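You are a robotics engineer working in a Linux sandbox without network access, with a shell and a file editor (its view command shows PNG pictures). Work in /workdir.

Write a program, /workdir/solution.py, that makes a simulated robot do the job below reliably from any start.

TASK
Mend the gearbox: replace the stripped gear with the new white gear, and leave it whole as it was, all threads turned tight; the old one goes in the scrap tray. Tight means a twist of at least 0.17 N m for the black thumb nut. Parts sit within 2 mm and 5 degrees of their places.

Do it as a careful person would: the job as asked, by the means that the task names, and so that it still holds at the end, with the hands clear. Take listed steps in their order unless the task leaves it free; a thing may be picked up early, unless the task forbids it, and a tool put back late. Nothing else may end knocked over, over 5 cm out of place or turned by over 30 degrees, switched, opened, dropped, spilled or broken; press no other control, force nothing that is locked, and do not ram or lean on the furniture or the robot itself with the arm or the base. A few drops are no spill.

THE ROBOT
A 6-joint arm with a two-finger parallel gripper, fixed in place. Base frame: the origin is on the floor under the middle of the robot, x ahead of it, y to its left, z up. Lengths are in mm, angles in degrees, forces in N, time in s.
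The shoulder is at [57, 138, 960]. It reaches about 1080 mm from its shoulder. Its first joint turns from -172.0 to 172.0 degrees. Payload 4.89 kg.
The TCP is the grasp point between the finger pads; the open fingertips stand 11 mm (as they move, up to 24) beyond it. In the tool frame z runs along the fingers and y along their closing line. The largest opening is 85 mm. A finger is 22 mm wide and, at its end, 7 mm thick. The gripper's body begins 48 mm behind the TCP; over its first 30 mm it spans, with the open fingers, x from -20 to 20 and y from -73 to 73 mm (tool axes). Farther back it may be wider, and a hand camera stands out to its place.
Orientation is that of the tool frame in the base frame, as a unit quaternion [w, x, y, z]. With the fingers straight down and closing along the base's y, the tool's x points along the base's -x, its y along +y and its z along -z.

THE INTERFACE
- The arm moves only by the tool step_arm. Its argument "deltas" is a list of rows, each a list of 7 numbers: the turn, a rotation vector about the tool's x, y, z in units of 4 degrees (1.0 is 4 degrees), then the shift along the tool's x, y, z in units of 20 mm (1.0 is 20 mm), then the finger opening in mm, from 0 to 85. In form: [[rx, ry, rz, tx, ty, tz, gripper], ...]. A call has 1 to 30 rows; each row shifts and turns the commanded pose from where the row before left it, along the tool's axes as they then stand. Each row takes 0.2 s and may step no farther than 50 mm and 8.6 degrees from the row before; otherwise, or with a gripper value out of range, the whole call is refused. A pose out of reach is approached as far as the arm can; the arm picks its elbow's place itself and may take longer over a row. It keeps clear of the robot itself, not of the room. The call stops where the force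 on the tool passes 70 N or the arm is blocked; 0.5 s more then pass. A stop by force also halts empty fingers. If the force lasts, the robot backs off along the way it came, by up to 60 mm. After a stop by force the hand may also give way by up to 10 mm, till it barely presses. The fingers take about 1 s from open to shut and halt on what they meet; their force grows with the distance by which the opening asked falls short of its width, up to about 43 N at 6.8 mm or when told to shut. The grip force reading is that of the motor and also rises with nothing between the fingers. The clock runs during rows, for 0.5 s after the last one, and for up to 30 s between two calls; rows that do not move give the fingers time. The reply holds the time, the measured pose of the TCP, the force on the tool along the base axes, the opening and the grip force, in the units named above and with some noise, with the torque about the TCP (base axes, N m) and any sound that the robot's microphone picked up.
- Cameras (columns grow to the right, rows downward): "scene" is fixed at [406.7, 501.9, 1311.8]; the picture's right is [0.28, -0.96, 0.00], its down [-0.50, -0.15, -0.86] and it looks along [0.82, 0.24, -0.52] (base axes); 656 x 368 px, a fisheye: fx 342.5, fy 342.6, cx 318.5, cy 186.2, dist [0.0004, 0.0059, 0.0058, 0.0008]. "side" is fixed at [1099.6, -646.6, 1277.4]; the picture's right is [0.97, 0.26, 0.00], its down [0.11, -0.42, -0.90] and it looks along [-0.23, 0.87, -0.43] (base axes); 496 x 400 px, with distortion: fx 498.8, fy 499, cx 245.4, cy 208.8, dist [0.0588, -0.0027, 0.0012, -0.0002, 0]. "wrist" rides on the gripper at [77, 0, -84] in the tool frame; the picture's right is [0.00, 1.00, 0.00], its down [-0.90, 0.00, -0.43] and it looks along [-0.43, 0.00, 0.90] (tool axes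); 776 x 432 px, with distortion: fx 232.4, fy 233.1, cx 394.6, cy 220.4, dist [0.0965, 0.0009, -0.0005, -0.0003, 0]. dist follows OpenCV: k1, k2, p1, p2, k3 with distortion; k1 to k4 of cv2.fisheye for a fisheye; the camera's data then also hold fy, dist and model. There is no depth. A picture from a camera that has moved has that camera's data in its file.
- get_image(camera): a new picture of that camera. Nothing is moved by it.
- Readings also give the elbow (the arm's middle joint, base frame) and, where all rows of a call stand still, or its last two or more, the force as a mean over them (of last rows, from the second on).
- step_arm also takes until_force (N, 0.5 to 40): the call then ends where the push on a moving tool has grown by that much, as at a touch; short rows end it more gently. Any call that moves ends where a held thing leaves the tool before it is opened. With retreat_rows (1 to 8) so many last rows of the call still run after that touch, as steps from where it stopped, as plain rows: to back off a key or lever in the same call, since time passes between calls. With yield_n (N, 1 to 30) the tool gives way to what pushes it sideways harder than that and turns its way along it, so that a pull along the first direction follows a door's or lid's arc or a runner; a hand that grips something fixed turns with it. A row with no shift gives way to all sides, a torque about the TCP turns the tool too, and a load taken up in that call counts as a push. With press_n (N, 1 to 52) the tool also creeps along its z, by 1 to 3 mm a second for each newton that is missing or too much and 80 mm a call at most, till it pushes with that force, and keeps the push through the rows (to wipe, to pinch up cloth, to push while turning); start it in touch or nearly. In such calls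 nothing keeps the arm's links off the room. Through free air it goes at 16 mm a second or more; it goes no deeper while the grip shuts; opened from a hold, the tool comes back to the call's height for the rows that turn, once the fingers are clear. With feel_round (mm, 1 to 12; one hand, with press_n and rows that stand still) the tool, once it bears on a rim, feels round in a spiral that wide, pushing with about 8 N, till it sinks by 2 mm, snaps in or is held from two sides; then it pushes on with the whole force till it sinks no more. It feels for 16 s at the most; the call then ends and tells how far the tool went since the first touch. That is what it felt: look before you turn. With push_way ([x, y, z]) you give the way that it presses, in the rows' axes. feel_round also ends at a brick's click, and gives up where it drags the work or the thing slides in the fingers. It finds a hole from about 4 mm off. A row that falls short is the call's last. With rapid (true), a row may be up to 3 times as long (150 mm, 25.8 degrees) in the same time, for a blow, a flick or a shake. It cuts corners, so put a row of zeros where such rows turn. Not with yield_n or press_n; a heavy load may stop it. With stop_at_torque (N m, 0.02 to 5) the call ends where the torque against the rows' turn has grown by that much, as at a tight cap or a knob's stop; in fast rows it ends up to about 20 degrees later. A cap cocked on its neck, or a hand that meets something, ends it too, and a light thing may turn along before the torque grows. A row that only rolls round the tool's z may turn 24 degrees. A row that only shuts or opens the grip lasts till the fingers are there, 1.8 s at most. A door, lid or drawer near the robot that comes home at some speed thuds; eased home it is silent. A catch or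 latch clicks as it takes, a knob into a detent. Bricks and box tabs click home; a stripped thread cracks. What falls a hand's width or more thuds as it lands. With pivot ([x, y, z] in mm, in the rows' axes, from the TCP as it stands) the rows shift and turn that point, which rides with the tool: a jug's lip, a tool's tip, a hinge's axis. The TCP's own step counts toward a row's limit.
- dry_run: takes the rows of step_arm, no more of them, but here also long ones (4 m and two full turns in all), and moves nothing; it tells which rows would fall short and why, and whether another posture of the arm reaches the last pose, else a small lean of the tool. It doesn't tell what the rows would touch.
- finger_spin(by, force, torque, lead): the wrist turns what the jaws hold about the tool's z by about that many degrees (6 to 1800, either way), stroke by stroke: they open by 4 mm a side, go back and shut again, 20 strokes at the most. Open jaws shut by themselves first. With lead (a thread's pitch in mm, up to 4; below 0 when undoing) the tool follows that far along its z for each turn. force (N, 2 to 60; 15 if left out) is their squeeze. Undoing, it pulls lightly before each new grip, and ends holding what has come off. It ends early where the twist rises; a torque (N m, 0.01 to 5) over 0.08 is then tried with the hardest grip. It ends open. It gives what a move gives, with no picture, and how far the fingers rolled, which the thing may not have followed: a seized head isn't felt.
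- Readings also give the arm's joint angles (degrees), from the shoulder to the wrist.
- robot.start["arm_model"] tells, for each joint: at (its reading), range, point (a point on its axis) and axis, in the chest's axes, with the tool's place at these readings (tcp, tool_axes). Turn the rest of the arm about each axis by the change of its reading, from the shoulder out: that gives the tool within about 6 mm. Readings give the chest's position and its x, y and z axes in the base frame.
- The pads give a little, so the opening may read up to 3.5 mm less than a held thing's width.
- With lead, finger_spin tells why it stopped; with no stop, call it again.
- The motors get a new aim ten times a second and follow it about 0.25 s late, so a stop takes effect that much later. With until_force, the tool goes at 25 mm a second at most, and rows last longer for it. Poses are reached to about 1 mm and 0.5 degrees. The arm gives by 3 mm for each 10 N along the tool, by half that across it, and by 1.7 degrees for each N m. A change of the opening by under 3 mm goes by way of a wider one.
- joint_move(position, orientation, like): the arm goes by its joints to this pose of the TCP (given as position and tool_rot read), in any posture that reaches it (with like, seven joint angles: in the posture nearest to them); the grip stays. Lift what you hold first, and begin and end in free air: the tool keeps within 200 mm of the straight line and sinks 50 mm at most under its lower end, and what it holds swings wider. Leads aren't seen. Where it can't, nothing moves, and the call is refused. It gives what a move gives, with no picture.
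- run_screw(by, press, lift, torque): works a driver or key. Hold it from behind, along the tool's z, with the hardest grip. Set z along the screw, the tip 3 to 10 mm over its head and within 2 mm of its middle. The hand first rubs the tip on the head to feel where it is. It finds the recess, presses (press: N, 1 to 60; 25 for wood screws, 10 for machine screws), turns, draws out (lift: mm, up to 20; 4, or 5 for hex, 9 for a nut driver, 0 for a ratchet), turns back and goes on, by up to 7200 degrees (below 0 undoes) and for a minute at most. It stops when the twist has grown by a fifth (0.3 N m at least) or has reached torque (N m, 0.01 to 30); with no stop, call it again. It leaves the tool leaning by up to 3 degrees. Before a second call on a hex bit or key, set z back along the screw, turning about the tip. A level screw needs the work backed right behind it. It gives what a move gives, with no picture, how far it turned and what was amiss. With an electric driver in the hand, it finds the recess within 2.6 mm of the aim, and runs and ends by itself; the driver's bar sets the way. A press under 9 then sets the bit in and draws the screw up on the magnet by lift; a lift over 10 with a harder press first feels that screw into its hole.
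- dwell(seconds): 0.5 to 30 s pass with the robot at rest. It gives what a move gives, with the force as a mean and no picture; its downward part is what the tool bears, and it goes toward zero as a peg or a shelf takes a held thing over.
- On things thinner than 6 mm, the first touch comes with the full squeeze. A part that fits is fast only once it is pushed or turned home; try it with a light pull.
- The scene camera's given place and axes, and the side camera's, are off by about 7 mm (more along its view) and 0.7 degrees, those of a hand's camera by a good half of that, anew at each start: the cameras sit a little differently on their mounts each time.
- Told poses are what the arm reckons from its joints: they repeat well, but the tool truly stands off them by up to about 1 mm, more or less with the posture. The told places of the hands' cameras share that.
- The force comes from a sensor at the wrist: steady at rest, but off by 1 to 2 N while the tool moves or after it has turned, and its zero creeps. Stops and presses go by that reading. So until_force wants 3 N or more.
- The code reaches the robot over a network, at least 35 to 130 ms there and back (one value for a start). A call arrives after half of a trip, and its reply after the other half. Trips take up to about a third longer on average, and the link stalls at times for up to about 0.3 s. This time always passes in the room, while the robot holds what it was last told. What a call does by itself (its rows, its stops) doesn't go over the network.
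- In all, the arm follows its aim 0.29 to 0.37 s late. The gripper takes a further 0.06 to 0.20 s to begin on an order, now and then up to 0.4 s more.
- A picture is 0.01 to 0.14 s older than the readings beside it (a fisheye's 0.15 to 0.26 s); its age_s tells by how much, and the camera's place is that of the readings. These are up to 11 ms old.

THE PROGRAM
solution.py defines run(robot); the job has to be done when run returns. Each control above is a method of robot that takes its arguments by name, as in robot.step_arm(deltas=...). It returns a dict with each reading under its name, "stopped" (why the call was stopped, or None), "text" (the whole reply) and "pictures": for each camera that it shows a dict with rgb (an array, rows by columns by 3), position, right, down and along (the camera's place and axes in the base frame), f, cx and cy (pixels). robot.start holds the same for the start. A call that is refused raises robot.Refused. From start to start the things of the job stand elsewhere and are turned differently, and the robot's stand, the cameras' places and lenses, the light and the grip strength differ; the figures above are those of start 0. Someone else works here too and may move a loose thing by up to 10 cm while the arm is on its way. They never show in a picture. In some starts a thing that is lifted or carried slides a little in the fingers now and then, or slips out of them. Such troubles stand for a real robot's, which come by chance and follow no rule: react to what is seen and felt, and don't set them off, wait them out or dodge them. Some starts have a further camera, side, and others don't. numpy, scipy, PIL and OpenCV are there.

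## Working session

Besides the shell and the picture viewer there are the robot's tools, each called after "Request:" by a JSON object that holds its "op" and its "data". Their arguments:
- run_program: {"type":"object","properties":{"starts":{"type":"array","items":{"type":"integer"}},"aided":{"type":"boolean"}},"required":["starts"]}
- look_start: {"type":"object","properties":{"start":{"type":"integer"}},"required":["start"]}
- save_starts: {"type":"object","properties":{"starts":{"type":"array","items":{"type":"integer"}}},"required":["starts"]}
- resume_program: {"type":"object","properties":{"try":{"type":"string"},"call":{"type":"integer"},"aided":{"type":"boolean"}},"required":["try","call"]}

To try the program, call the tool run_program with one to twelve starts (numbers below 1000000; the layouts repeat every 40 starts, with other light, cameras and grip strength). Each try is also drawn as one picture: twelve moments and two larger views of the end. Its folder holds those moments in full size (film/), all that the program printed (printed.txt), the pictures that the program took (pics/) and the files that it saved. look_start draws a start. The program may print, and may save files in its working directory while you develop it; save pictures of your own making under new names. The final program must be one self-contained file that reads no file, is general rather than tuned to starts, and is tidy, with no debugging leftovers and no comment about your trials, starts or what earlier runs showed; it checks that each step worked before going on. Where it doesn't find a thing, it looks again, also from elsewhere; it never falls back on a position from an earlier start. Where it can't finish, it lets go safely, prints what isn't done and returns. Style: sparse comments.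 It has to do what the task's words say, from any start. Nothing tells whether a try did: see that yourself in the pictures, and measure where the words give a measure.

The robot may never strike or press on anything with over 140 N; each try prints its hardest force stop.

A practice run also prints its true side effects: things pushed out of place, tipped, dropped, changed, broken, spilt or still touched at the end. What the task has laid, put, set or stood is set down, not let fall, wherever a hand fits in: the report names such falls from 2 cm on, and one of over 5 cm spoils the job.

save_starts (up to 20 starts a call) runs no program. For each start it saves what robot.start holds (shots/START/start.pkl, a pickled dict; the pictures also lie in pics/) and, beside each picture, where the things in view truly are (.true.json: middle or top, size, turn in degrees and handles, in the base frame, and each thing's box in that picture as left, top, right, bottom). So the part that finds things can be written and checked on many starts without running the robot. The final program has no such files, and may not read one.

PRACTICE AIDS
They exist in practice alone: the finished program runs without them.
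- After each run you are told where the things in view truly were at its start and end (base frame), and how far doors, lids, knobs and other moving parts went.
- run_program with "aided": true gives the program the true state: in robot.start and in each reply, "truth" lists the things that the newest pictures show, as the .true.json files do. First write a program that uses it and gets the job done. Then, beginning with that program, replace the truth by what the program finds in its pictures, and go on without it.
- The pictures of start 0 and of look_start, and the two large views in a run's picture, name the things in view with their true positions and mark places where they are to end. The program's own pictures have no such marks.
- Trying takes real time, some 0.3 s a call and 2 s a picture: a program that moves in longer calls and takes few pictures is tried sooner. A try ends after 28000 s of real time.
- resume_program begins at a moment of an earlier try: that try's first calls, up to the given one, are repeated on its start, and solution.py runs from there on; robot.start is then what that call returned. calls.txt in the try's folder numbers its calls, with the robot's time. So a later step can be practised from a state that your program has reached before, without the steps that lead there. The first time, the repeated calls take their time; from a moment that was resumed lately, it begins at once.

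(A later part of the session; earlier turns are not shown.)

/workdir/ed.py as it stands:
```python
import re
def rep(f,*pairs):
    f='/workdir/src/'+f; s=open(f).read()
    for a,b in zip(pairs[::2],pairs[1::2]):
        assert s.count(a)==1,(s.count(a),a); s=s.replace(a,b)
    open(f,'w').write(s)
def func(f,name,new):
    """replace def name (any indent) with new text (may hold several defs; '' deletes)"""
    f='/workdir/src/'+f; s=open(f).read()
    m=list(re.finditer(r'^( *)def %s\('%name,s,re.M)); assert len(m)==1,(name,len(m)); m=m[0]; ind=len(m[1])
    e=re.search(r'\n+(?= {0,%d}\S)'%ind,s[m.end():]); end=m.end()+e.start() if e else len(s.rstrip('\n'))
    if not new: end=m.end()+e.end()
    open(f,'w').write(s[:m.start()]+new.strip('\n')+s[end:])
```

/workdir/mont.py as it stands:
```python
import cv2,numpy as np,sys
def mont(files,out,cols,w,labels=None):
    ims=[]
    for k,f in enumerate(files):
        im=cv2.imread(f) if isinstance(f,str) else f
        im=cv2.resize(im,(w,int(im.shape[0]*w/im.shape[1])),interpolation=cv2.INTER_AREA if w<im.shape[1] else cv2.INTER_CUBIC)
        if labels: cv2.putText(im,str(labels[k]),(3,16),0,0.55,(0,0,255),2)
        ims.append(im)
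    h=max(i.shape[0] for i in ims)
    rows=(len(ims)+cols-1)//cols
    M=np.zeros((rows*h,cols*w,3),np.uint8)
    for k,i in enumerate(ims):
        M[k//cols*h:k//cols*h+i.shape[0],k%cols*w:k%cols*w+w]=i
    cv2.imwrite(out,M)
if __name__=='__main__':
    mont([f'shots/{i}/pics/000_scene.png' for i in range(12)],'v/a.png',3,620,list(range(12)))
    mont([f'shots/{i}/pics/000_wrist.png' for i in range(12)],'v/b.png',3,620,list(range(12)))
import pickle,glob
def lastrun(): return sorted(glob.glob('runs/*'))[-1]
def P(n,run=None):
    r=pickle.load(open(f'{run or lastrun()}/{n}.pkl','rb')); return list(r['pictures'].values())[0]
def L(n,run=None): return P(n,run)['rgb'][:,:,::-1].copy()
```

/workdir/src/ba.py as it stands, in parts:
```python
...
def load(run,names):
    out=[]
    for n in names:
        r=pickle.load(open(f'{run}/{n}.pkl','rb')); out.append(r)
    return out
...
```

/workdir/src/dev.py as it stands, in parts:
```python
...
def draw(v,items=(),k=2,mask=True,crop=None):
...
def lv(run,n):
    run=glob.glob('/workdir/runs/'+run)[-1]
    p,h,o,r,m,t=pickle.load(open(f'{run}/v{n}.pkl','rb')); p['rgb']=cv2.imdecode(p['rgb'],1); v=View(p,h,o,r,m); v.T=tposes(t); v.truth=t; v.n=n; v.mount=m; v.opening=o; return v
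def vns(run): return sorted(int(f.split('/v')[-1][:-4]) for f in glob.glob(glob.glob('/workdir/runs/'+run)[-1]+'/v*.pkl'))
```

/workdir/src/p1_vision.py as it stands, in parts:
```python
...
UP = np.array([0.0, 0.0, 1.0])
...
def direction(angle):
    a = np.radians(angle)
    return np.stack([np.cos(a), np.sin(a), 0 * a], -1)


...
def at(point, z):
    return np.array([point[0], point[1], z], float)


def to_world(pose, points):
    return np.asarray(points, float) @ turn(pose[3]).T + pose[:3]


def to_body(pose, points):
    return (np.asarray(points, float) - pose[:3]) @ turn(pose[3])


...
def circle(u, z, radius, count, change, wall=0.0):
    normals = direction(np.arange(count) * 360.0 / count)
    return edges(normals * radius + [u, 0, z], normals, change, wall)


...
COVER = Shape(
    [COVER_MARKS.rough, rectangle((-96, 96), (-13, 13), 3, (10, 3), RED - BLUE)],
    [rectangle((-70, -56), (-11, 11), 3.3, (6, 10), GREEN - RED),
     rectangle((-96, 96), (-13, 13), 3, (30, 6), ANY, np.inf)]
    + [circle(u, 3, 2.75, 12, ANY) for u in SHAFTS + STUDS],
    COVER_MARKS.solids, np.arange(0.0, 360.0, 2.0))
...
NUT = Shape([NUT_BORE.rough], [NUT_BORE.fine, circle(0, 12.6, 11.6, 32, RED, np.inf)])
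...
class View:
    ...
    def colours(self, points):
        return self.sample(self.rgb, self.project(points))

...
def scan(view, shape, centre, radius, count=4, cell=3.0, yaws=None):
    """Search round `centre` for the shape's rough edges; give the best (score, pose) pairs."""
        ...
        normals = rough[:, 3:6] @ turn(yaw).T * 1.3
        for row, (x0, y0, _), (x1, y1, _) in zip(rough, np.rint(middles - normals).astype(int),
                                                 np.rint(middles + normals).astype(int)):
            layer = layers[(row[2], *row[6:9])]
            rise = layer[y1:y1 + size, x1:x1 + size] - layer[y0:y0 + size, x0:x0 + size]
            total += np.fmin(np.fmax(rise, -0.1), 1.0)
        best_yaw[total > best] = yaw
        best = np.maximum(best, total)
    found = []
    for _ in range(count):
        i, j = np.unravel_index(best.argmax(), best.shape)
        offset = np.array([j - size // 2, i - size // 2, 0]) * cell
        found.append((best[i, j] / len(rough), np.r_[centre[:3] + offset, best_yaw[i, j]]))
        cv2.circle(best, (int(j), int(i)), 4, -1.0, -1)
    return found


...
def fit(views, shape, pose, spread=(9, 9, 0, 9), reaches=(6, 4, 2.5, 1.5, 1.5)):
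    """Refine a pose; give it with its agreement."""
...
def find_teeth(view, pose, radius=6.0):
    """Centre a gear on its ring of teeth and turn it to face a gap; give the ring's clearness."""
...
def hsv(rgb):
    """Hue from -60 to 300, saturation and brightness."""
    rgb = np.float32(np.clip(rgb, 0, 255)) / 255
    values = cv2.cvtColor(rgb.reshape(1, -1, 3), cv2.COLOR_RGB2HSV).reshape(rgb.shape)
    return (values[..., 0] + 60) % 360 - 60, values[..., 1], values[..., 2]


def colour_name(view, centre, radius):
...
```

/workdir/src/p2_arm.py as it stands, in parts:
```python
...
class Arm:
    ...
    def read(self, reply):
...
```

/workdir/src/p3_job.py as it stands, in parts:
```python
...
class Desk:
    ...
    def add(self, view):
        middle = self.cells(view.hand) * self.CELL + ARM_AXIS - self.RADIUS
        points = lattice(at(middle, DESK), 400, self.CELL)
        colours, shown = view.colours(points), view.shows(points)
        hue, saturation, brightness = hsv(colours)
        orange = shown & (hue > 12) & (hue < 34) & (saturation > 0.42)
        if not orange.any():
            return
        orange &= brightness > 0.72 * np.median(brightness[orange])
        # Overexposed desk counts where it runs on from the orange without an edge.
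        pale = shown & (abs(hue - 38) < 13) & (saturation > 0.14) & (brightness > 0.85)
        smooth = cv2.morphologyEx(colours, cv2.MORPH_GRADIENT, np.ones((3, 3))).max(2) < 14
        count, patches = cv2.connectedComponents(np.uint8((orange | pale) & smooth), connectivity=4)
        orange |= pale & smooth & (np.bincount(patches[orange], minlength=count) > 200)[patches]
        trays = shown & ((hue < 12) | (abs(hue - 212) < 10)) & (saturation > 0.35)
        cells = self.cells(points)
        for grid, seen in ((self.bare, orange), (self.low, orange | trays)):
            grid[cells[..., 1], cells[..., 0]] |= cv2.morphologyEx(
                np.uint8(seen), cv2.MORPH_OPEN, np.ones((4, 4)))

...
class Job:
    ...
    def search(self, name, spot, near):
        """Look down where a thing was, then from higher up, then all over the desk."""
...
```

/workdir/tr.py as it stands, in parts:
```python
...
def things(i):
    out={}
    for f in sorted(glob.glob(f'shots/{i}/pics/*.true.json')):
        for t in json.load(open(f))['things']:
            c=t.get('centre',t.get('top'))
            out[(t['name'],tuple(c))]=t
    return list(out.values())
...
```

View /workdir/v/a.png

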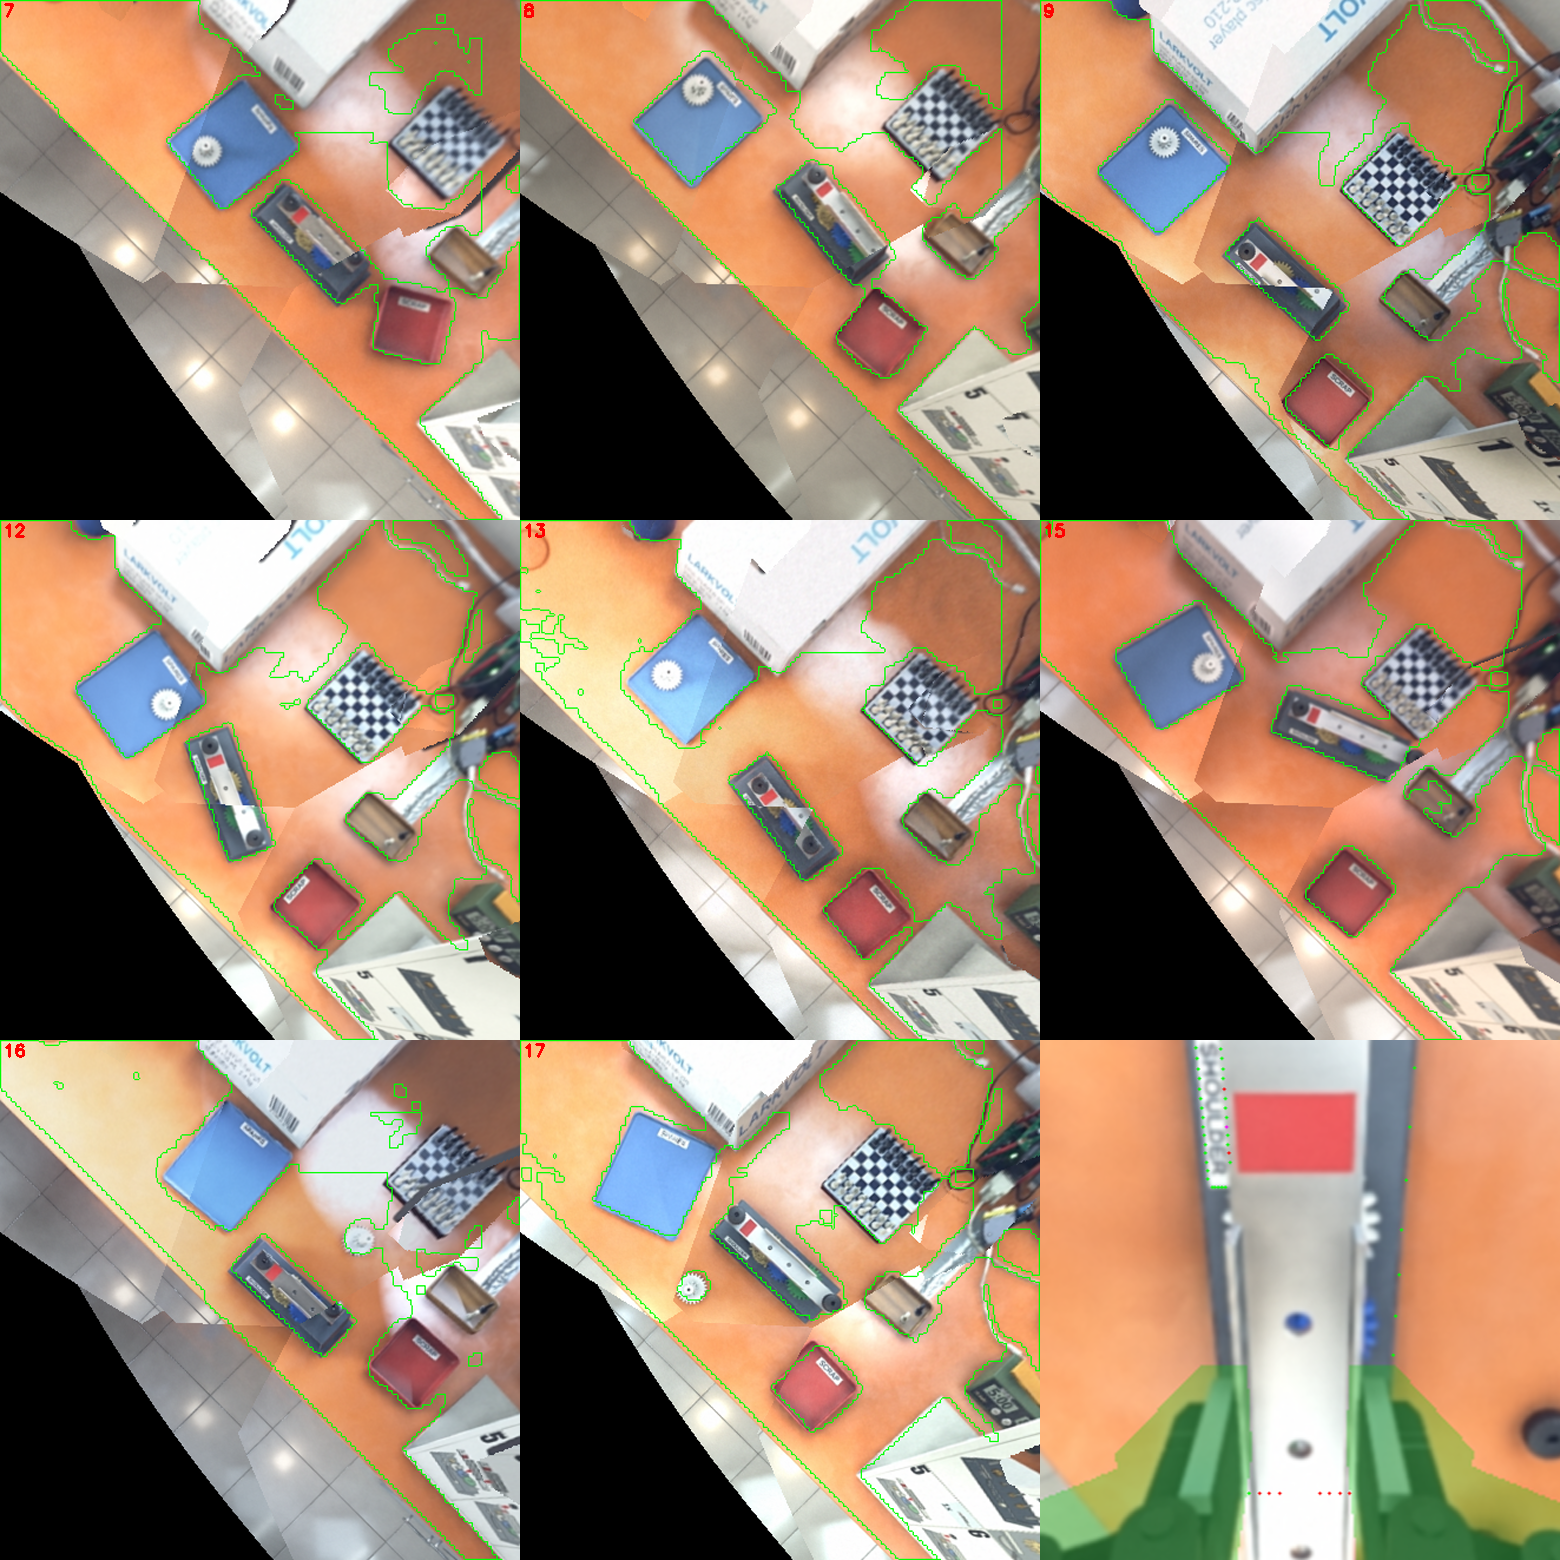

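```bash
cd /workdir; cat > /tmp/t9.py <<'E'
exec(open('/workdir/src/dev.py').read())
res=pickle.load(open('/tmp/res7.pkl','rb'))+pickle.load(open('/tmp/res12.pkl','rb'))
for nm in sorted({r[0] for r in res}):
    best={}
    for r in res:
        if r[0]==nm and r[4] and r[3] and r[6]<900: best[r[1:3]]=max(best.get(r[1:3],0),r[3])
    print(nm,np.sort(list(best.values()))[:8],'false',[(r[1],r[2],round(float(r[3]),2)) for r in sorted(res,key=lambda r:-r[3]) if r[0]==nm and not r[4] and r[6]<900][:8])
ims=[];lab=[]
for r in res:
    if (r[0]=='black thumb nut' and not r[3] and r[2] in (425,162,434,226)) or (r[6]<900 and not r[4] and r[3]>0.66):
        v=lv('016_start%d'%r[1],r[2]); p=r[5]+(np.r_[v.eye,0] if not r[3] else 0)
        ims.append(draw(v,[],4,False,(p[:3]+8*UP,90))); lab.append((r[0][:5],r[1],r[2],round(float(r[3]),2)))
        pts=p[:3]+12.6*UP+7*direction(np.arange(0,360,10.)); print(lab[-1],np.array(hsv(np.median(v.colours(pts),axis=0))),scan(v,NUT,at(p,752),9,1)[0][0],fit([v],NUT,np.r_[at(p,752),0])[1])
mont(ims,'v/a.png',5,300,lab)
E
python /tmp/t9.py
```

```text
black thumb nut [0.94 0.94 0.97 0.98 0.98 1.   1.   1.  ] false [(17, 10, 0.74), (8, 309, 0.74), (7, 301, 0.66), (9, 184, 0.62), (17, 432, 0.62), (15, 142, 0.61)]
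blue gear [0.92 0.99 1.01 1.09 1.12 1.12 1.12 1.14] false []
gearbox cover [0.73 0.84 0.88 0.88 0.9  0.9  0.9 ] false [(12, 299, 0.61)]
green gear [0.76 0.84 0.86 0.92 1.03 1.06 1.08 1.08] false []
stripped gear [0.82 0.87 0.9  0.91 0.92 0.92 0.93 1.  ] false []
white gear [0.72 1.11 1.14 1.19 1.21 1.24 1.24] false [(17, 436, 0.47), (17, 436, 0.45)]
('black', 8, 309, 0.74) [150.04   0.04   0.68] 0.693219 0.7647058823529411
('black', 9, 226, 0.0) [224.26   0.17   0.27] 0.78499866 1.0
('black', 12, 425, 0.0) [218.71   0.11   0.37] 1.0 1.0
('black', 15, 162, 0.0) [262.18   0.07   0.31] 0.636037 0.9583333333333334
('black', 17, 10, 0.74) [211.39   0.26   0.45] 0.8205374 0.6857142857142857
('black', 17, 434, 0.0) [216.42   0.13   0.39] 0.7571385 1.0
```

View /workdir/v/a.png

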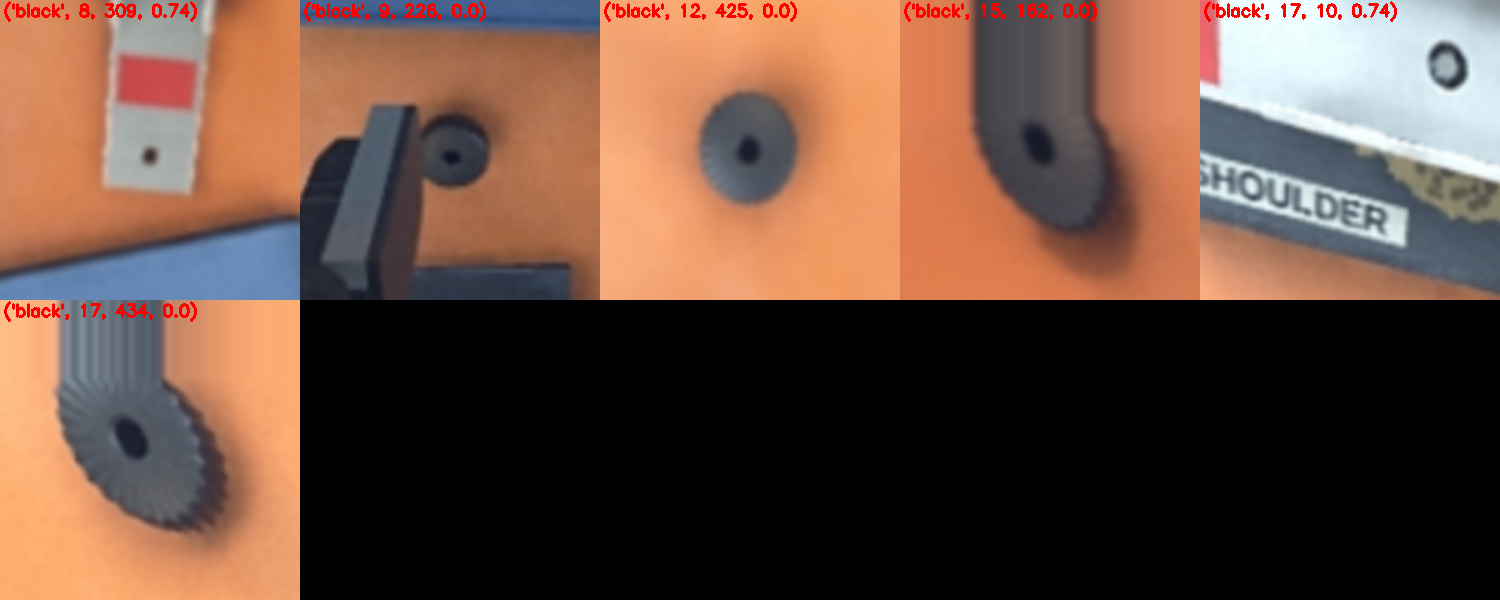

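```bash
cd /workdir; python - <<'E'
from ed import *
rep('p1_vision.py',"    found = []\n    for _ in range(count):","    best += 0.15 * (cv2.blur(best, (3, 3)) - best)\n    found = []\n    for _ in range(count):")
rep('p3_job.py',"""        smooth = cv2.morphologyEx(colours, cv2.MORPH_GRADIENT, np.ones((3, 3))).max(2) < 14
""","""        slope = cv2.morphologyEx(cv2.blur(colours, (3, 3)), cv2.MORPH_GRADIENT, np.ones((3, 3)))
        smooth = slope.max(2) < 14
""")
E
cat > /tmp/t10.py <<'E'
exec(open('/workdir/src/dev.py').read())
import re
class R: start=pickle.load(open('/workdir/shots/0/start.pkl','rb'))
J=Job(R)
order=J.nuts+[J.cover,J.green,J.blue,J.old]; back=[J.white]+order[4::-1]
def spot_seated(part,view,frame):
    fits=[]
    for rise in (0,3.5,7):
        pose=np.r_[to_world(frame,part.seat+rise*UP),frame[3]]; c=0
        if part.colour: pose,c=find_teeth(view,pose,0.0)
        p,s=fit([view],part.shape,pose,(0.1,0.1,3,3 if part.colour else 0.1),(2.5,1.5,1.5))
        fits.append((s,c,p[2]-750-part.seat[2]))
    return max(fits)+(colour_name(view,to_world(frame,part.seat+part.height*UP),5),)
out={}
for s in (7,8,9,12,15,17):
    r='016_start%d'%s; step=0; seen=set()
    for l in open(f'runs/{r}/log.txt'):
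        if 'STEP' in l: step=int(l.split()[-1])
        if '= fit ' in l: last=np.array(re.search(r'-> \(\[(.*?)\]',l)[1].split(),float); last[2]=750
        m=re.search(r'track_frame -> v(\d+)',l)
        if m and step not in seen:
            seen.add(step); v=lv(r,int(m[1]))
            pos,neg=(order[step-1],order[step-2] if step>1 else None) if step<7 else (back[step-8] if step>7 else None,back[step-7] if step<13 else None)
            if step==7: out.setdefault(('old','-'),[]).append(spot_seated(J.old,v,last))
            for p,k in ((pos,'+'),(neg,'-')):
                if p: out.setdefault((p.name,k),[]).append(spot_seated(p,v,last))
for k in sorted(out): print(k,' '.join('%.2f/%.1f/%.1f/%s'%(a,b,c,str(d)[:4]) for a,b,c,d in sorted(out[k],reverse=k[1]=='-')[:9]), 'z %.1f %.1f'%(min(x[2] for x in out[k]),max(x[2] for x in out[k])))
v=lv('016_start7',162); v2=lv('016_start7',261); v3=lv('016_start7',vns('016_start7')[-1])
mont([draw(x,[],3,False,((730,503,800),330)) for x in (v,v2,v3)],'v/a.png',3,600)
E
python /tmp/t10.py
```

```text
('blue gear', '+') 0.85/1.0/0.5/blue 0.85/1.1/0.1/blue 0.87/1.0/0.3/blue 0.88/0.6/2.6/blue 0.90/0.4/1.7/blue 0.90/0.7/0.5/blue 0.90/1.0/-0.1/blue 0.91/0.5/0.8/blue 0.94/0.8/0.3/blue z -0.1 2.6
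('blue gear', '-') 0.63/0.1/3.4/grey 0.61/0.1/3.9/grey 0.60/0.1/3.0/grey 0.60/0.1/3.1/grey 0.58/0.1/3.4/grey 0.56/0.1/-0.8/grey 0.48/0.1/0.1/grey 0.48/0.1/3.0/grey 0.44/0.1/2.6/grey z -0.8 6.0
('cover', '+') 0.89/0.0/0.3/grey 0.91/0.0/-0.2/grey 0.92/0.0/0.4/grey 0.94/0.0/-0.1/grey 0.94/0.0/-0.0/grey 0.94/0.0/0.1/grey 0.96/0.0/-0.0/grey 0.96/0.0/0.1/grey 0.97/0.0/-0.0/grey z -0.4 0.4
('cover', '-') 0.41/0.0/-1.8/blue 0.38/0.0/-1.4/blue 0.36/0.0/4.1/blue 0.36/0.0/-1.1/blue 0.35/0.0/-0.5/blue 0.35/0.0/-2.1/grey 0.31/0.0/0.3/blue 0.31/0.0/-1.1/grey 0.30/0.0/-0.4/grey z -2.1 4.1
('green gear', '+') 0.73/0.9/0.1/gree 0.78/0.5/0.7/gree 0.78/0.9/-0.0/gree 0.80/0.9/-0.2/gree 0.86/1.1/-0.1/gree 0.88/0.8/-0.2/gree 0.88/0.4/0.1/gree 0.90/0.9/-0.0/gree 0.90/0.8/0.9/gree z -0.4 0.9
('green gear', '-') 0.54/0.1/0.6/grey 0.52/0.2/0.1/grey 0.52/0.0/2.8/grey 0.48/0.1/1.5/grey 0.48/0.0/3.5/grey 0.48/0.1/-3.5/grey 0.46/0.1/0.9/grey 0.46/0.1/3.9/grey 0.44/0.1/1.1/grey z -3.5 3.9
('old', '-') 0.54/0.1/3.1/grey 0.48/0.1/0.4/grey 0.44/0.1/-0.7/grey 0.44/0.1/1.1/grey 0.37/0.1/-0.6/grey 0.31/0.1/-1.1/grey z -1.1 3.1
('stripped gear', '+') 0.90/0.9/-0.6/tan 0.90/1.0/-0.4/tan 0.92/0.9/1.0/tan 0.92/1.0/-0.2/tan 0.94/1.0/0.6/tan 0.96/0.9/0.0/tan z -0.6 1.0
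('thumb nut', '+') 0.76/0.0/-0.7/grey 0.82/0.0/-0.2/grey 0.97/0.0/-0.6/grey 0.97/0.0/-0.2/grey 0.97/0.0/-0.2/grey 0.97/0.0/-0.0/grey 1.00/0.0/-0.5/grey 1.00/0.0/-0.3/grey 1.00/0.0/-0.3/grey z -0.7 0.4
('thumb nut', '-') 0.39/0.0/-2.1/grey 0.36/0.0/-1.8/grey 0.36/0.0/-2.7/grey 0.36/0.0/-2.9/grey 0.32/0.0/7.8/grey 0.29/0.0/7.3/grey 0.29/0.0/2.3/grey 0.24/0.0/5.9/grey 0.24/0.0/8.3/grey z -3.4 9.2
('white gear', '+') 0.92/1.2/0.3/grey 0.94/1.1/0.7/grey 0.94/1.2/1.1/grey 0.98/1.1/0.9/grey 1.00/1.2/1.1/grey 1.00/1.3/1.0/grey z 0.3 1.1
('white gear', '-') 0.54/0.1/3.1/grey 0.48/0.1/0.4/grey 0.44/0.1/-0.7/grey 0.44/0.1/1.1/grey 0.37/0.1/-0.6/grey 0.31/0.1/-1.1/grey z -1.1 3.1
```

View /workdir/v/a.png

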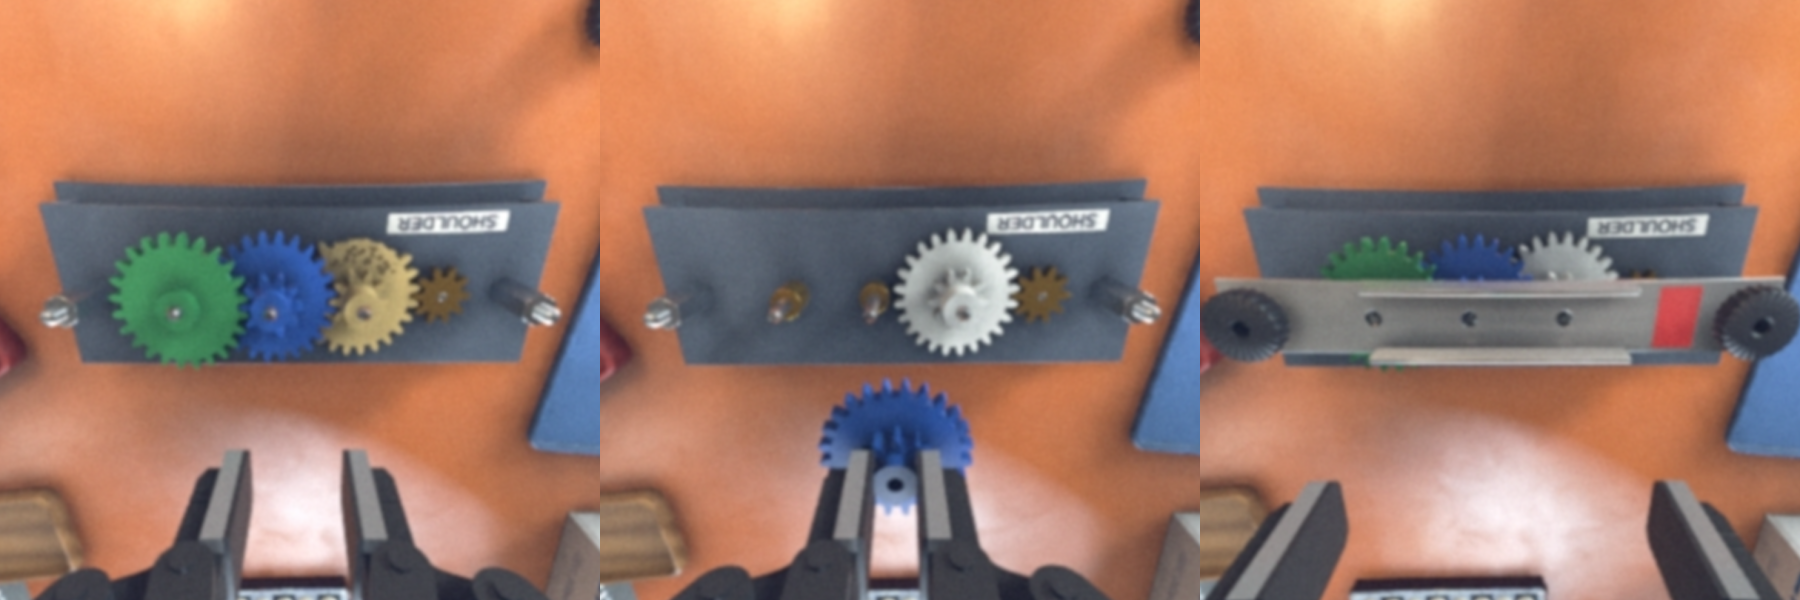

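```bash
cd /workdir; cat > stats.py <<'E'
import sys,glob,re
for run in sorted(glob.glob('/workdir/runs/%s_*'%sys.argv[1])):
    out=[];cur=None
    for l in open(run+'/log.txt'):
        if '= bring_over' in l: cur=[l.split('bring_over ')[1].replace('thumb ','')[:5],0,0,0]; out.append(cur); ph=0
        elif cur:
            if '> push_home' in l: ph=1
            if '> tighten' in l or 'STEP' in l or '!!' in l or '> pick_up' in l: cur=None
            elif '. lower' in l and 'force on' in l:
                cur[1+ph]+=1
            elif '= start_nut' in l: cur[3]+=1
    print(run[-12:],' '.join('%s:%s'%(c[0].strip(),'%d/%d'%(c[1],c[2]) if not c[3] else c[3]) for c in out))
E
python stats.py 016; python stats.py 015
```

```text
/016_start12 white:0/1 blue:0/1 green:0/1 cover:0/1 nut+8:1 nut-8:1
/016_start13 
/016_start15 white:0/1 blue:0/1 green:0/1 cover:0/1 nut+8:1 nut-8:1
/016_start16 
/016_start17 white:0/1 blue:0/1 green:1/0 cover:0/1 nut+8:1 nut-8:1
s/016_start7 white:0/1 blue:0/1 green:0/1 cover:0/1 nut+8:1 nut-8:1
s/016_start8 white:1/1 blue:0/1 green:0/1 cover:0/1 nut+8:1 nut-8:1
s/016_start9 white:0/1 blue:0/1 green:0/1 cover:0/1 nut+8:1 nut-8:1
s/015_start3 white:0/1 blue:0/1
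```

```bash
cd /workdir; awk '$1>=281 && $1<=316' runs/016_start17/log.txt | cut -c1-160 | grep -v 'settle\|S168'
```

```text
281 453    TRUE blue gear (648.0, 541.0, 795.0, -45.0, 0)
281 453   = search green gear <lambda> [422.19 553.71 750.2  257.15] -> (v281 [421.99 554.11 752.     2.49])
282 457       . go 12 (421.40 555.00 871.40) q6 147.40 F [-0.3, -0.2, -0.5] T [0.04, 0.05, 0.02] o 30.00 0.00  
283 457   = fit (v281 v283) S72 [421.99 554.11 752.     2.49] -> ([422.   554.02 748.93   2.39] 0.97)
284 458       . level 3 (421.00 554.00 800.30) q6 147.30 F [-0.2, 0.3, -0.3] T [-0.05, 0.05, 0.02] o 30.00 0.10  
288 463       . lower 7 (422.20 554.30 780.60) q6 147.80 F [0.3, -0.2, 0.1] T [0.06, 0.04, -0.01] o 30.00 0.00  
289 465       . grip 1 (422.10 554.30 780.70) q6 147.50 F [0.23, -0.11, -0.2] T [0.01, 0.01, -0.01] o 13.90 43.50  
290 465   = fit (v290) S24 [422.   553.62 748.93   2.39] -> ([421.89 552.74 748.93   2.39] 1.00)
290 465   = measure_held green gear v290 [422.   554.02 748.93   2.39] -> ([421.89 552.74 748.93   2.38] 1.00)
291 466       . level 5 (422.40 554.60 886.20) q6 147.50 F [0.4, 0.4, -0.4] T [-0.04, 0.05, 0.01] o 13.90 43.20  
291 466 > fit_part green gear
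292 470       . go 14 (665.60 577.30 885.70) q6 -12.80 F [3.38, -0.19, -0.21] T [0.05, 0.19, -0.01] o 13.90 44.30  
293 470    TRUE green gear (666.0, 578.0, 855.0, 47.0, 0)
293 470   = track_frame -> v293
294 472       . go 8 (673.90 518.30 885.70) q6 72.50 F [1.37, 0.06, -0.55] T [0.01, 0.07, 0.0] o 13.90 43.70  
295 472    TRUE green gear (674.0, 518.0, 855.0, -42.0, 1)
295 472   = fit (v295) S24 [674.5  517.53 853.93  62.62] -> ([674.96 517.3  853.93  62.62] 1.00)
295 472   = measure_held green gear v295 [674.9  517.13 853.93  62.62] -> ([674.96 517.3  853.93  55.16] 1.00)
295 472   = frame_stands v295 -> True
295 472   = bring_over green gear -> 318.16
296 473       . level 2 (673.50 518.10 858.30) q6 72.40 F [1.5, -0.7, -0.7] T [0.09, 0.1, 0.01] o 13.90 43.20  
297 474       . level 1 (673.70 518.20 855.00) q6 72.40 F [1.4, 0.5, -0.2] T [-0.07, 0.09, 0.01] o 13.90 44.00  
301 480       . lower 9 (672.50 518.10 850.80) q6 72.50 F [0.0, -0.5, 0.3] T [0.05, 0.02, 0.01] o 13.90 43.80 row 9: the force on the tool changed by as much a 
302 481       . level 1 (672.30 517.80 855.10) q6 72.50 F [0.1, -0.7, -0.6] T [0.08, 0.04, -0.02] o 13.90 43.80  
304 484       . lower 9 (673.20 517.30 847.70) q6 72.30 F [0.2, 0.1, 0.1] T [-0.01, -0.02, 0.01] o 13.90 44.10  
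304 484 > push_home green gear [673.83 517.01 803.  ] 318.16
305 485       . push_home 1 (673.20 517.30 847.90) q6 72.30 F [0.3, 0.2, 0.0] T [-0.05, 0.02, 0.01] o 13.90 44.40  
306 486       . lower 2 (673.40 517.40 843.50) q6 72.30 F [0.4, 0.1, -0.5] T [-0.05, 0.03, -0.02] o 13.90 43.80  
307 489       . lower 11 (673.40 517.30 833.30) q6 72.30 F [-0.8, -0.7, 4.1] T [0.02, -0.01, 0.0] o 13.90 44.10  
308 491       . grip 1 (673.40 517.30 833.30) q6 72.30 F [-0.22, -0.25, 0.27] T [0.01, -0.04, 0.01] o 27.60 0.10  
309 492       . level 3 (673.30 517.50 886.00) q6 72.30 F [-0.5, -1.2, -0.6] T [0.16, -0.07, 0.0] o 27.60 0.10  
309 492 STEP 10
309 492 > transfer cover fit_part
309 492 > pick_up cover
309 492 > search cover <lambda> [820.92 367.69 753.1  302.51]
310 495       . go 11 (875.50 312.70 885.10) q6 57.00 F [-0.19, -0.27, -0.26] T [0.0, -0.04, 0.0] o 41.50 0.00  
311 495    TRUE green gear (673.0, 518.0, 803.0, -42.0, 0)
311 495   = fit (v311) S164 [841.92 337.69 752.   122.  ] -> ([842.8  335.88 752.   122.96] 0.32)
311 495   = fit (v311) S164 [850.92 322.69 752.   122.  ] -> ([851.38 320.32 752.   122.85] 0.31)
311 495   = fit (v311) S164 [823.92 364.69 752.   118.  ] -> ([825.76 366.07 752.   119.74] 0.36)
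311 495   = fit (v311) S164 [832.92 346.69 752.   118.  ] -> ([831.94 348.32 752.   120.42] 0.36)
312 497       . level 7 (875.30 312.00 1014.90) q6 57.00 F [0.1, -0.6, -0.3] T [0.08, 0.03, 0.0] o 41.50 0.00  REACH
313 499       . go 8 (806.40 360.90 1047.10) q6 -9.40 F [1.2, -0.5, 0.2] T [0.07, 0.07, 0.0] o 41.50 0.00  
314 499   = fit (v314) S164 [820.92 367.69 752.   304.  ] -> ([820.52 367.8  752.   302.05] 0.99)
315 501       . go 12 (853.70 327.10 1045.90) q6 3.50 F [0.4, -0.5, 0.2] T [0.06, -0.01, 0.01] o 41.50 0.00  REACH
316 501   = fit (v316) S164 [820.52 367.8  752.   304.  ] -> ([820.41 367.72 752.   302.11] 0.99)
316 501   = fit (v316) S164 [838.52 337.8  752.   122.  ] -> ([843.29 335.33 752.   121.76] 0.36)
316 501   = fit (v316) S164 [751.52 469.8  752.   128.  ] -> ([749.1  471.33 752.   126.93] 0.54)
316 501   = fit (v316) S164 [829.52 376.8  752.   314.  ] -> ([830.1  374.06 752.   312.75] 0.49)
316 501   = fit (v316) S164 [814.52 379.8  752.   122.  ] -> ([813.84 378.08 752.   122.11] 0.45)
316 501   = fit (v316) S164 [808.52 361.8  752.   292.  ] -> ([809.86 361.56 752.   293.56] 0.48)
316 501   = search cover <lambda> [820.92 367.69 753.1  302.51] -> (v316 [820.41 367.72 752.   302.11])
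```

```bash
cd /workdir; cat > /tmp/t11.py <<'E'
exec(open('/workdir/src/dev.py').read())
v=lv('016_start17',311); p=np.array([820.4,367.7,750,302.1])
print(scan(v,COVER,at(p,752),120,6)); print(fit([v],COVER,p+[0,0,2,0]),colour_name(v,p[:3]+3*UP,7))
cv2.imwrite('v/a.png',draw(v,[(COVER,p)],2,True,(p,400)))
E
python /tmp/t11.py
```

```text
[(np.float32(0.51580256), array([841.4, 337.7, 752. , 122. ])), (np.float32(0.4958929), array([850.4, 322.7, 752. , 122. ])), (np.float32(0.47273198), array([823.4, 364.7, 752. , 118. ])), (np.float32(0.47111613), array([829.4, 352.7, 752. , 118. ])), (np.float32(0.43240267), array([760.4, 313.7, 752. , 224. ])), (np.float32(0.41952538), array([856.4, 310.7, 752. , 124. ]))]
(array([820.74, 368.46, 752.  , 302.21]), 0.9855072463768116) grey
```

View /workdir/v/a.png

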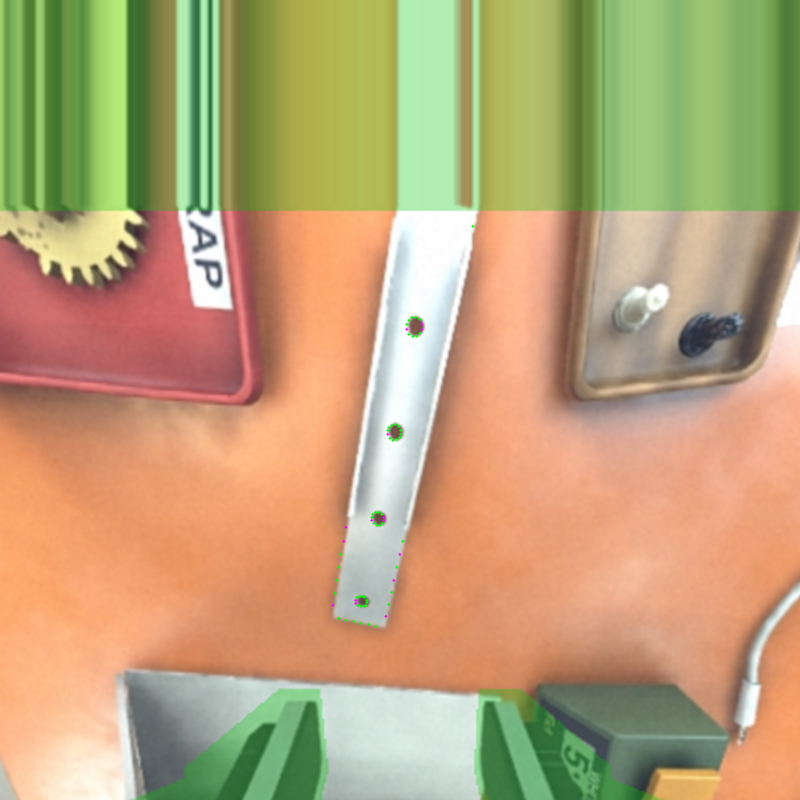

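```bash
cd /workdir; cat tr.py; cat > /tmp/t12.py <<'E'
exec(open('/workdir/src/dev.py').read())
from tr import things
T=things(0); print({k:(v.get('centre'),v.get('size'),v.get('yaw')) for k,v in T.items() if 'chess' not in k and 'pawn' not in k and v.get('size') and max(v['size'])>60} if isinstance(T,dict) else T[:2])
im=np.zeros((900,1000,3),np.uint8)
for i in range(40):
    T=things(i)
    for k,v in T.items():
        if v.get('size') and (max(v['size'])>90 or k=='white gear') and 'centre' in v and 'cover' not in k:
            a,b=v['size'][0]/2,v['size'][1]/2
            P=to_world(np.r_[v['centre'],v['yaw']],[(a,b,0),(a,-b,0),(-a,-b,0),(-a,b,0)])
            col={'gearbox frame':(0,255,0),'scrap tray':(0,0,255),'white gear':(255,255,255),'spares tray':(160,60,0),'gearbox leaflet':(0,255,255)}.get(k,(128,128,128))
            cv2.polylines(im,[np.int32(np.c_[P[:,0]-200,1100-P[:,1]]*0.8)],True,col,1)
cv2.circle(im,(int(-140*.8),880),int(902*.8),(255,0,255)); cv2.imwrite('v/a.png',im)
E
python /tmp/t12.py
```

```text
import json,glob,pickle,numpy as np
def things(i):
    out={}
    for f in sorted(glob.glob(f'shots/{i}/pics/*.true.json')):
        for t in json.load(open(f))['things']:
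            c=t.get('centre',t.get('top'))
            out[(t['name'],tuple(c))]=t
    return list(out.values())
if __name__=='__main__':
  for i in range(40):
    s=pickle.load(open(f'shots/{i}/start.pkl','rb'))
    print(i,s['position'],s['joint angles'],s['chest position'],list(s['pictures']),[p['rgb'].shape[:2] for p in s['pictures'].values()], s['pictures']['wrist']['f'])
    if i<8:
      for t in sorted(things(i),key=lambda t:t['name']):
        print('    ',t['name'],t.get('centre',t.get('top')),t['size'],t['yaw'],t.get('foot_top_z'))
[{'name': 'gearbox frame', 'centre': [763.0, 435.0, 788.0], 'size': [216.0, 80.0, 76.0], 'yaw': -74.0, 'tilt': 0, 'foot_top_z': [750.0, 826.0], 'box': [521, 257, 654, 315]}, {'name': 'gearbox cover', 'centre': [763.0, 435.0, 824.0], 'size': [192.0, 26.0, 14.0], 'yaw': -74.0, 'tilt': 0, 'foot_top_z': [817.0, 831.0], 'box': [555, 300, 672, 343]}]Traceback (most recent call last):
  File "/tmp/t12.py", line 7, in <module>
    for k,v in T.items():
               ^^^^^^^
AttributeError: 'list' object has no attribute 'items'
```

View /workdir/v/a.png

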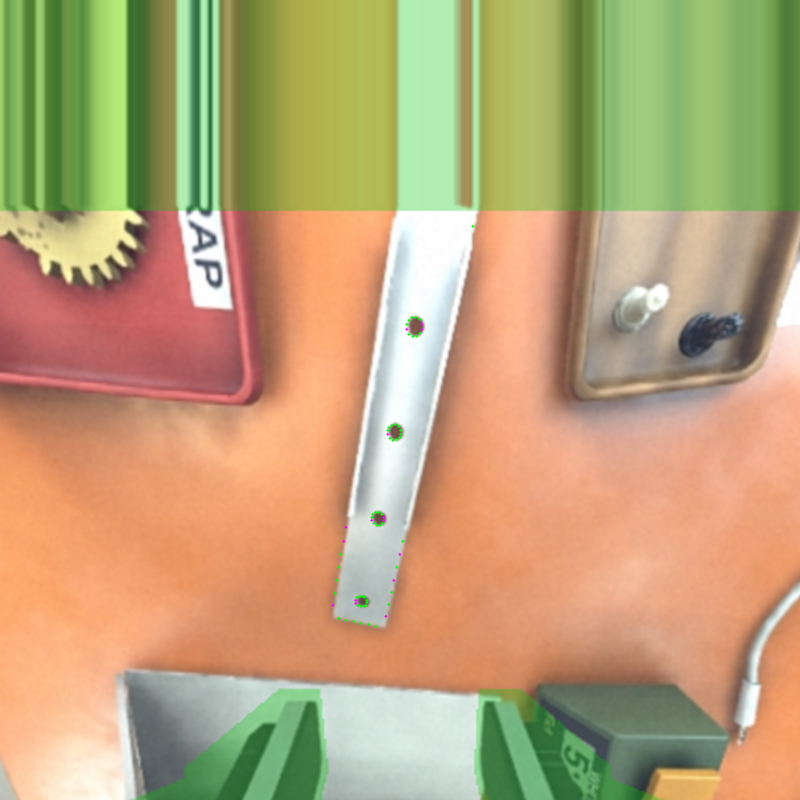

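```bash
cd /workdir; sed -i 's/    T=things(i)/    T={t["name"]:t for t in things(i)}/; s/^T=things(0);/T={t["name"]:t for t in things(0)};/' /tmp/t12.py; python /tmp/t12.py
```

```text
{'gearbox frame': ([763.0, 435.0, 788.0], [216.0, 80.0, 76.0], -74.0), 'gearbox cover': ([763.0, 435.0, 824.0], [192.0, 26.0, 14.0], -74.0), 'tray scrap': (None, [104.0, 104.0], -52.0)}
```

View /workdir/v/a.png

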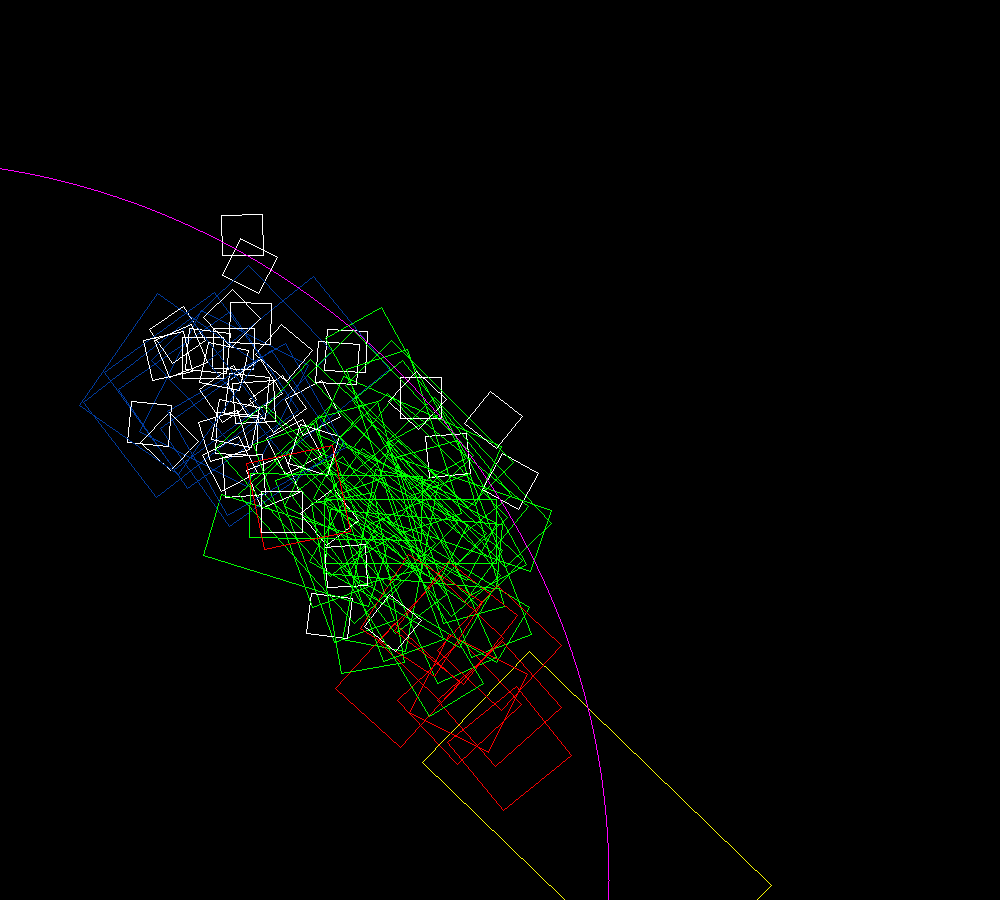

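```bash
cd /workdir; cat >> stats.py <<'E'
    for l in open(run+'/log.txt'):
        m=re.search(r'= search (.*?) \S+ \[(.*?)\].* -> \(v\d+ \[(.*?)\]',l)
        if m:
            a,b=[list(map(float,x.split())) for x in (m[2],m[3])]
            d=((a[0]-b[0])**2+(a[1]-b[1])**2)**.5
            if d>16: print('      moved',l.split()[0],m[1],round(d))
E
python stats.py 016 | grep -B1 moved; cat > /tmp/t13.py <<'E'
exec(open('/workdir/src/dev.py').read())
for s in (7,8,9,12,13,15,16,17):
    r='016_start%d'%s; T={}
    for n in vns(r):
        for t in pickle.load(open(f'runs/{r}/v{n}.pkl','rb'))[-1]: T.setdefault(t['name'],t)
    if 'gearbox leaflet' in T:
        l=T['gearbox leaflet']; P=np.r_[l['centre'],l['yaw']]; print(s,l['size'],[to_body(P,T[k]['centre'])[:2] for k in ('scrap tray','gearbox frame')])
E
python /tmp/t13.py
```

```text
/016_start12 white:0/1 blue:0/1 green:0/1 cover:0/1 nut+8:1 nut-8:1
      moved 314 cover 22
--
/016_start17 white:0/1 blue:0/1 green:1/0 cover:0/1 nut+8:1 nut-8:1
      moved 255 blue gear 31
--
s/016_start9 white:0/1 blue:0/1 green:0/1 cover:0/1 nut+8:1 nut-8:1
      moved 445 thumb nut 70
7 [420.0, 193.0, 265.0] [array([-340.82,   -1.86]), array([-553.32,  -34.44])]
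8 [420.0, 193.0, 265.0] [array([-321.38,  -24.86]), array([-506.69,   58.02])]
9 [420.0, 193.0, 265.0] [array([-299.29,  -48.52]), array([-492.07,   48.9 ])]
12 [420.0, 193.0, 265.0] [array([-290.95,  -15.82]), array([-527.24,    3.52])]
15 [420.0, 193.0, 265.0] [array([-350.94,  -49.74]), array([-547.23,  130.49])]
16 [420.0, 193.0, 265.0] [array([-308.27,   14.  ]), array([-530.19,  -53.89])]
17 [420.0, 193.0, 265.0] [array([-364.77,  -49.53]), array([-569.81,   47.32])]
```

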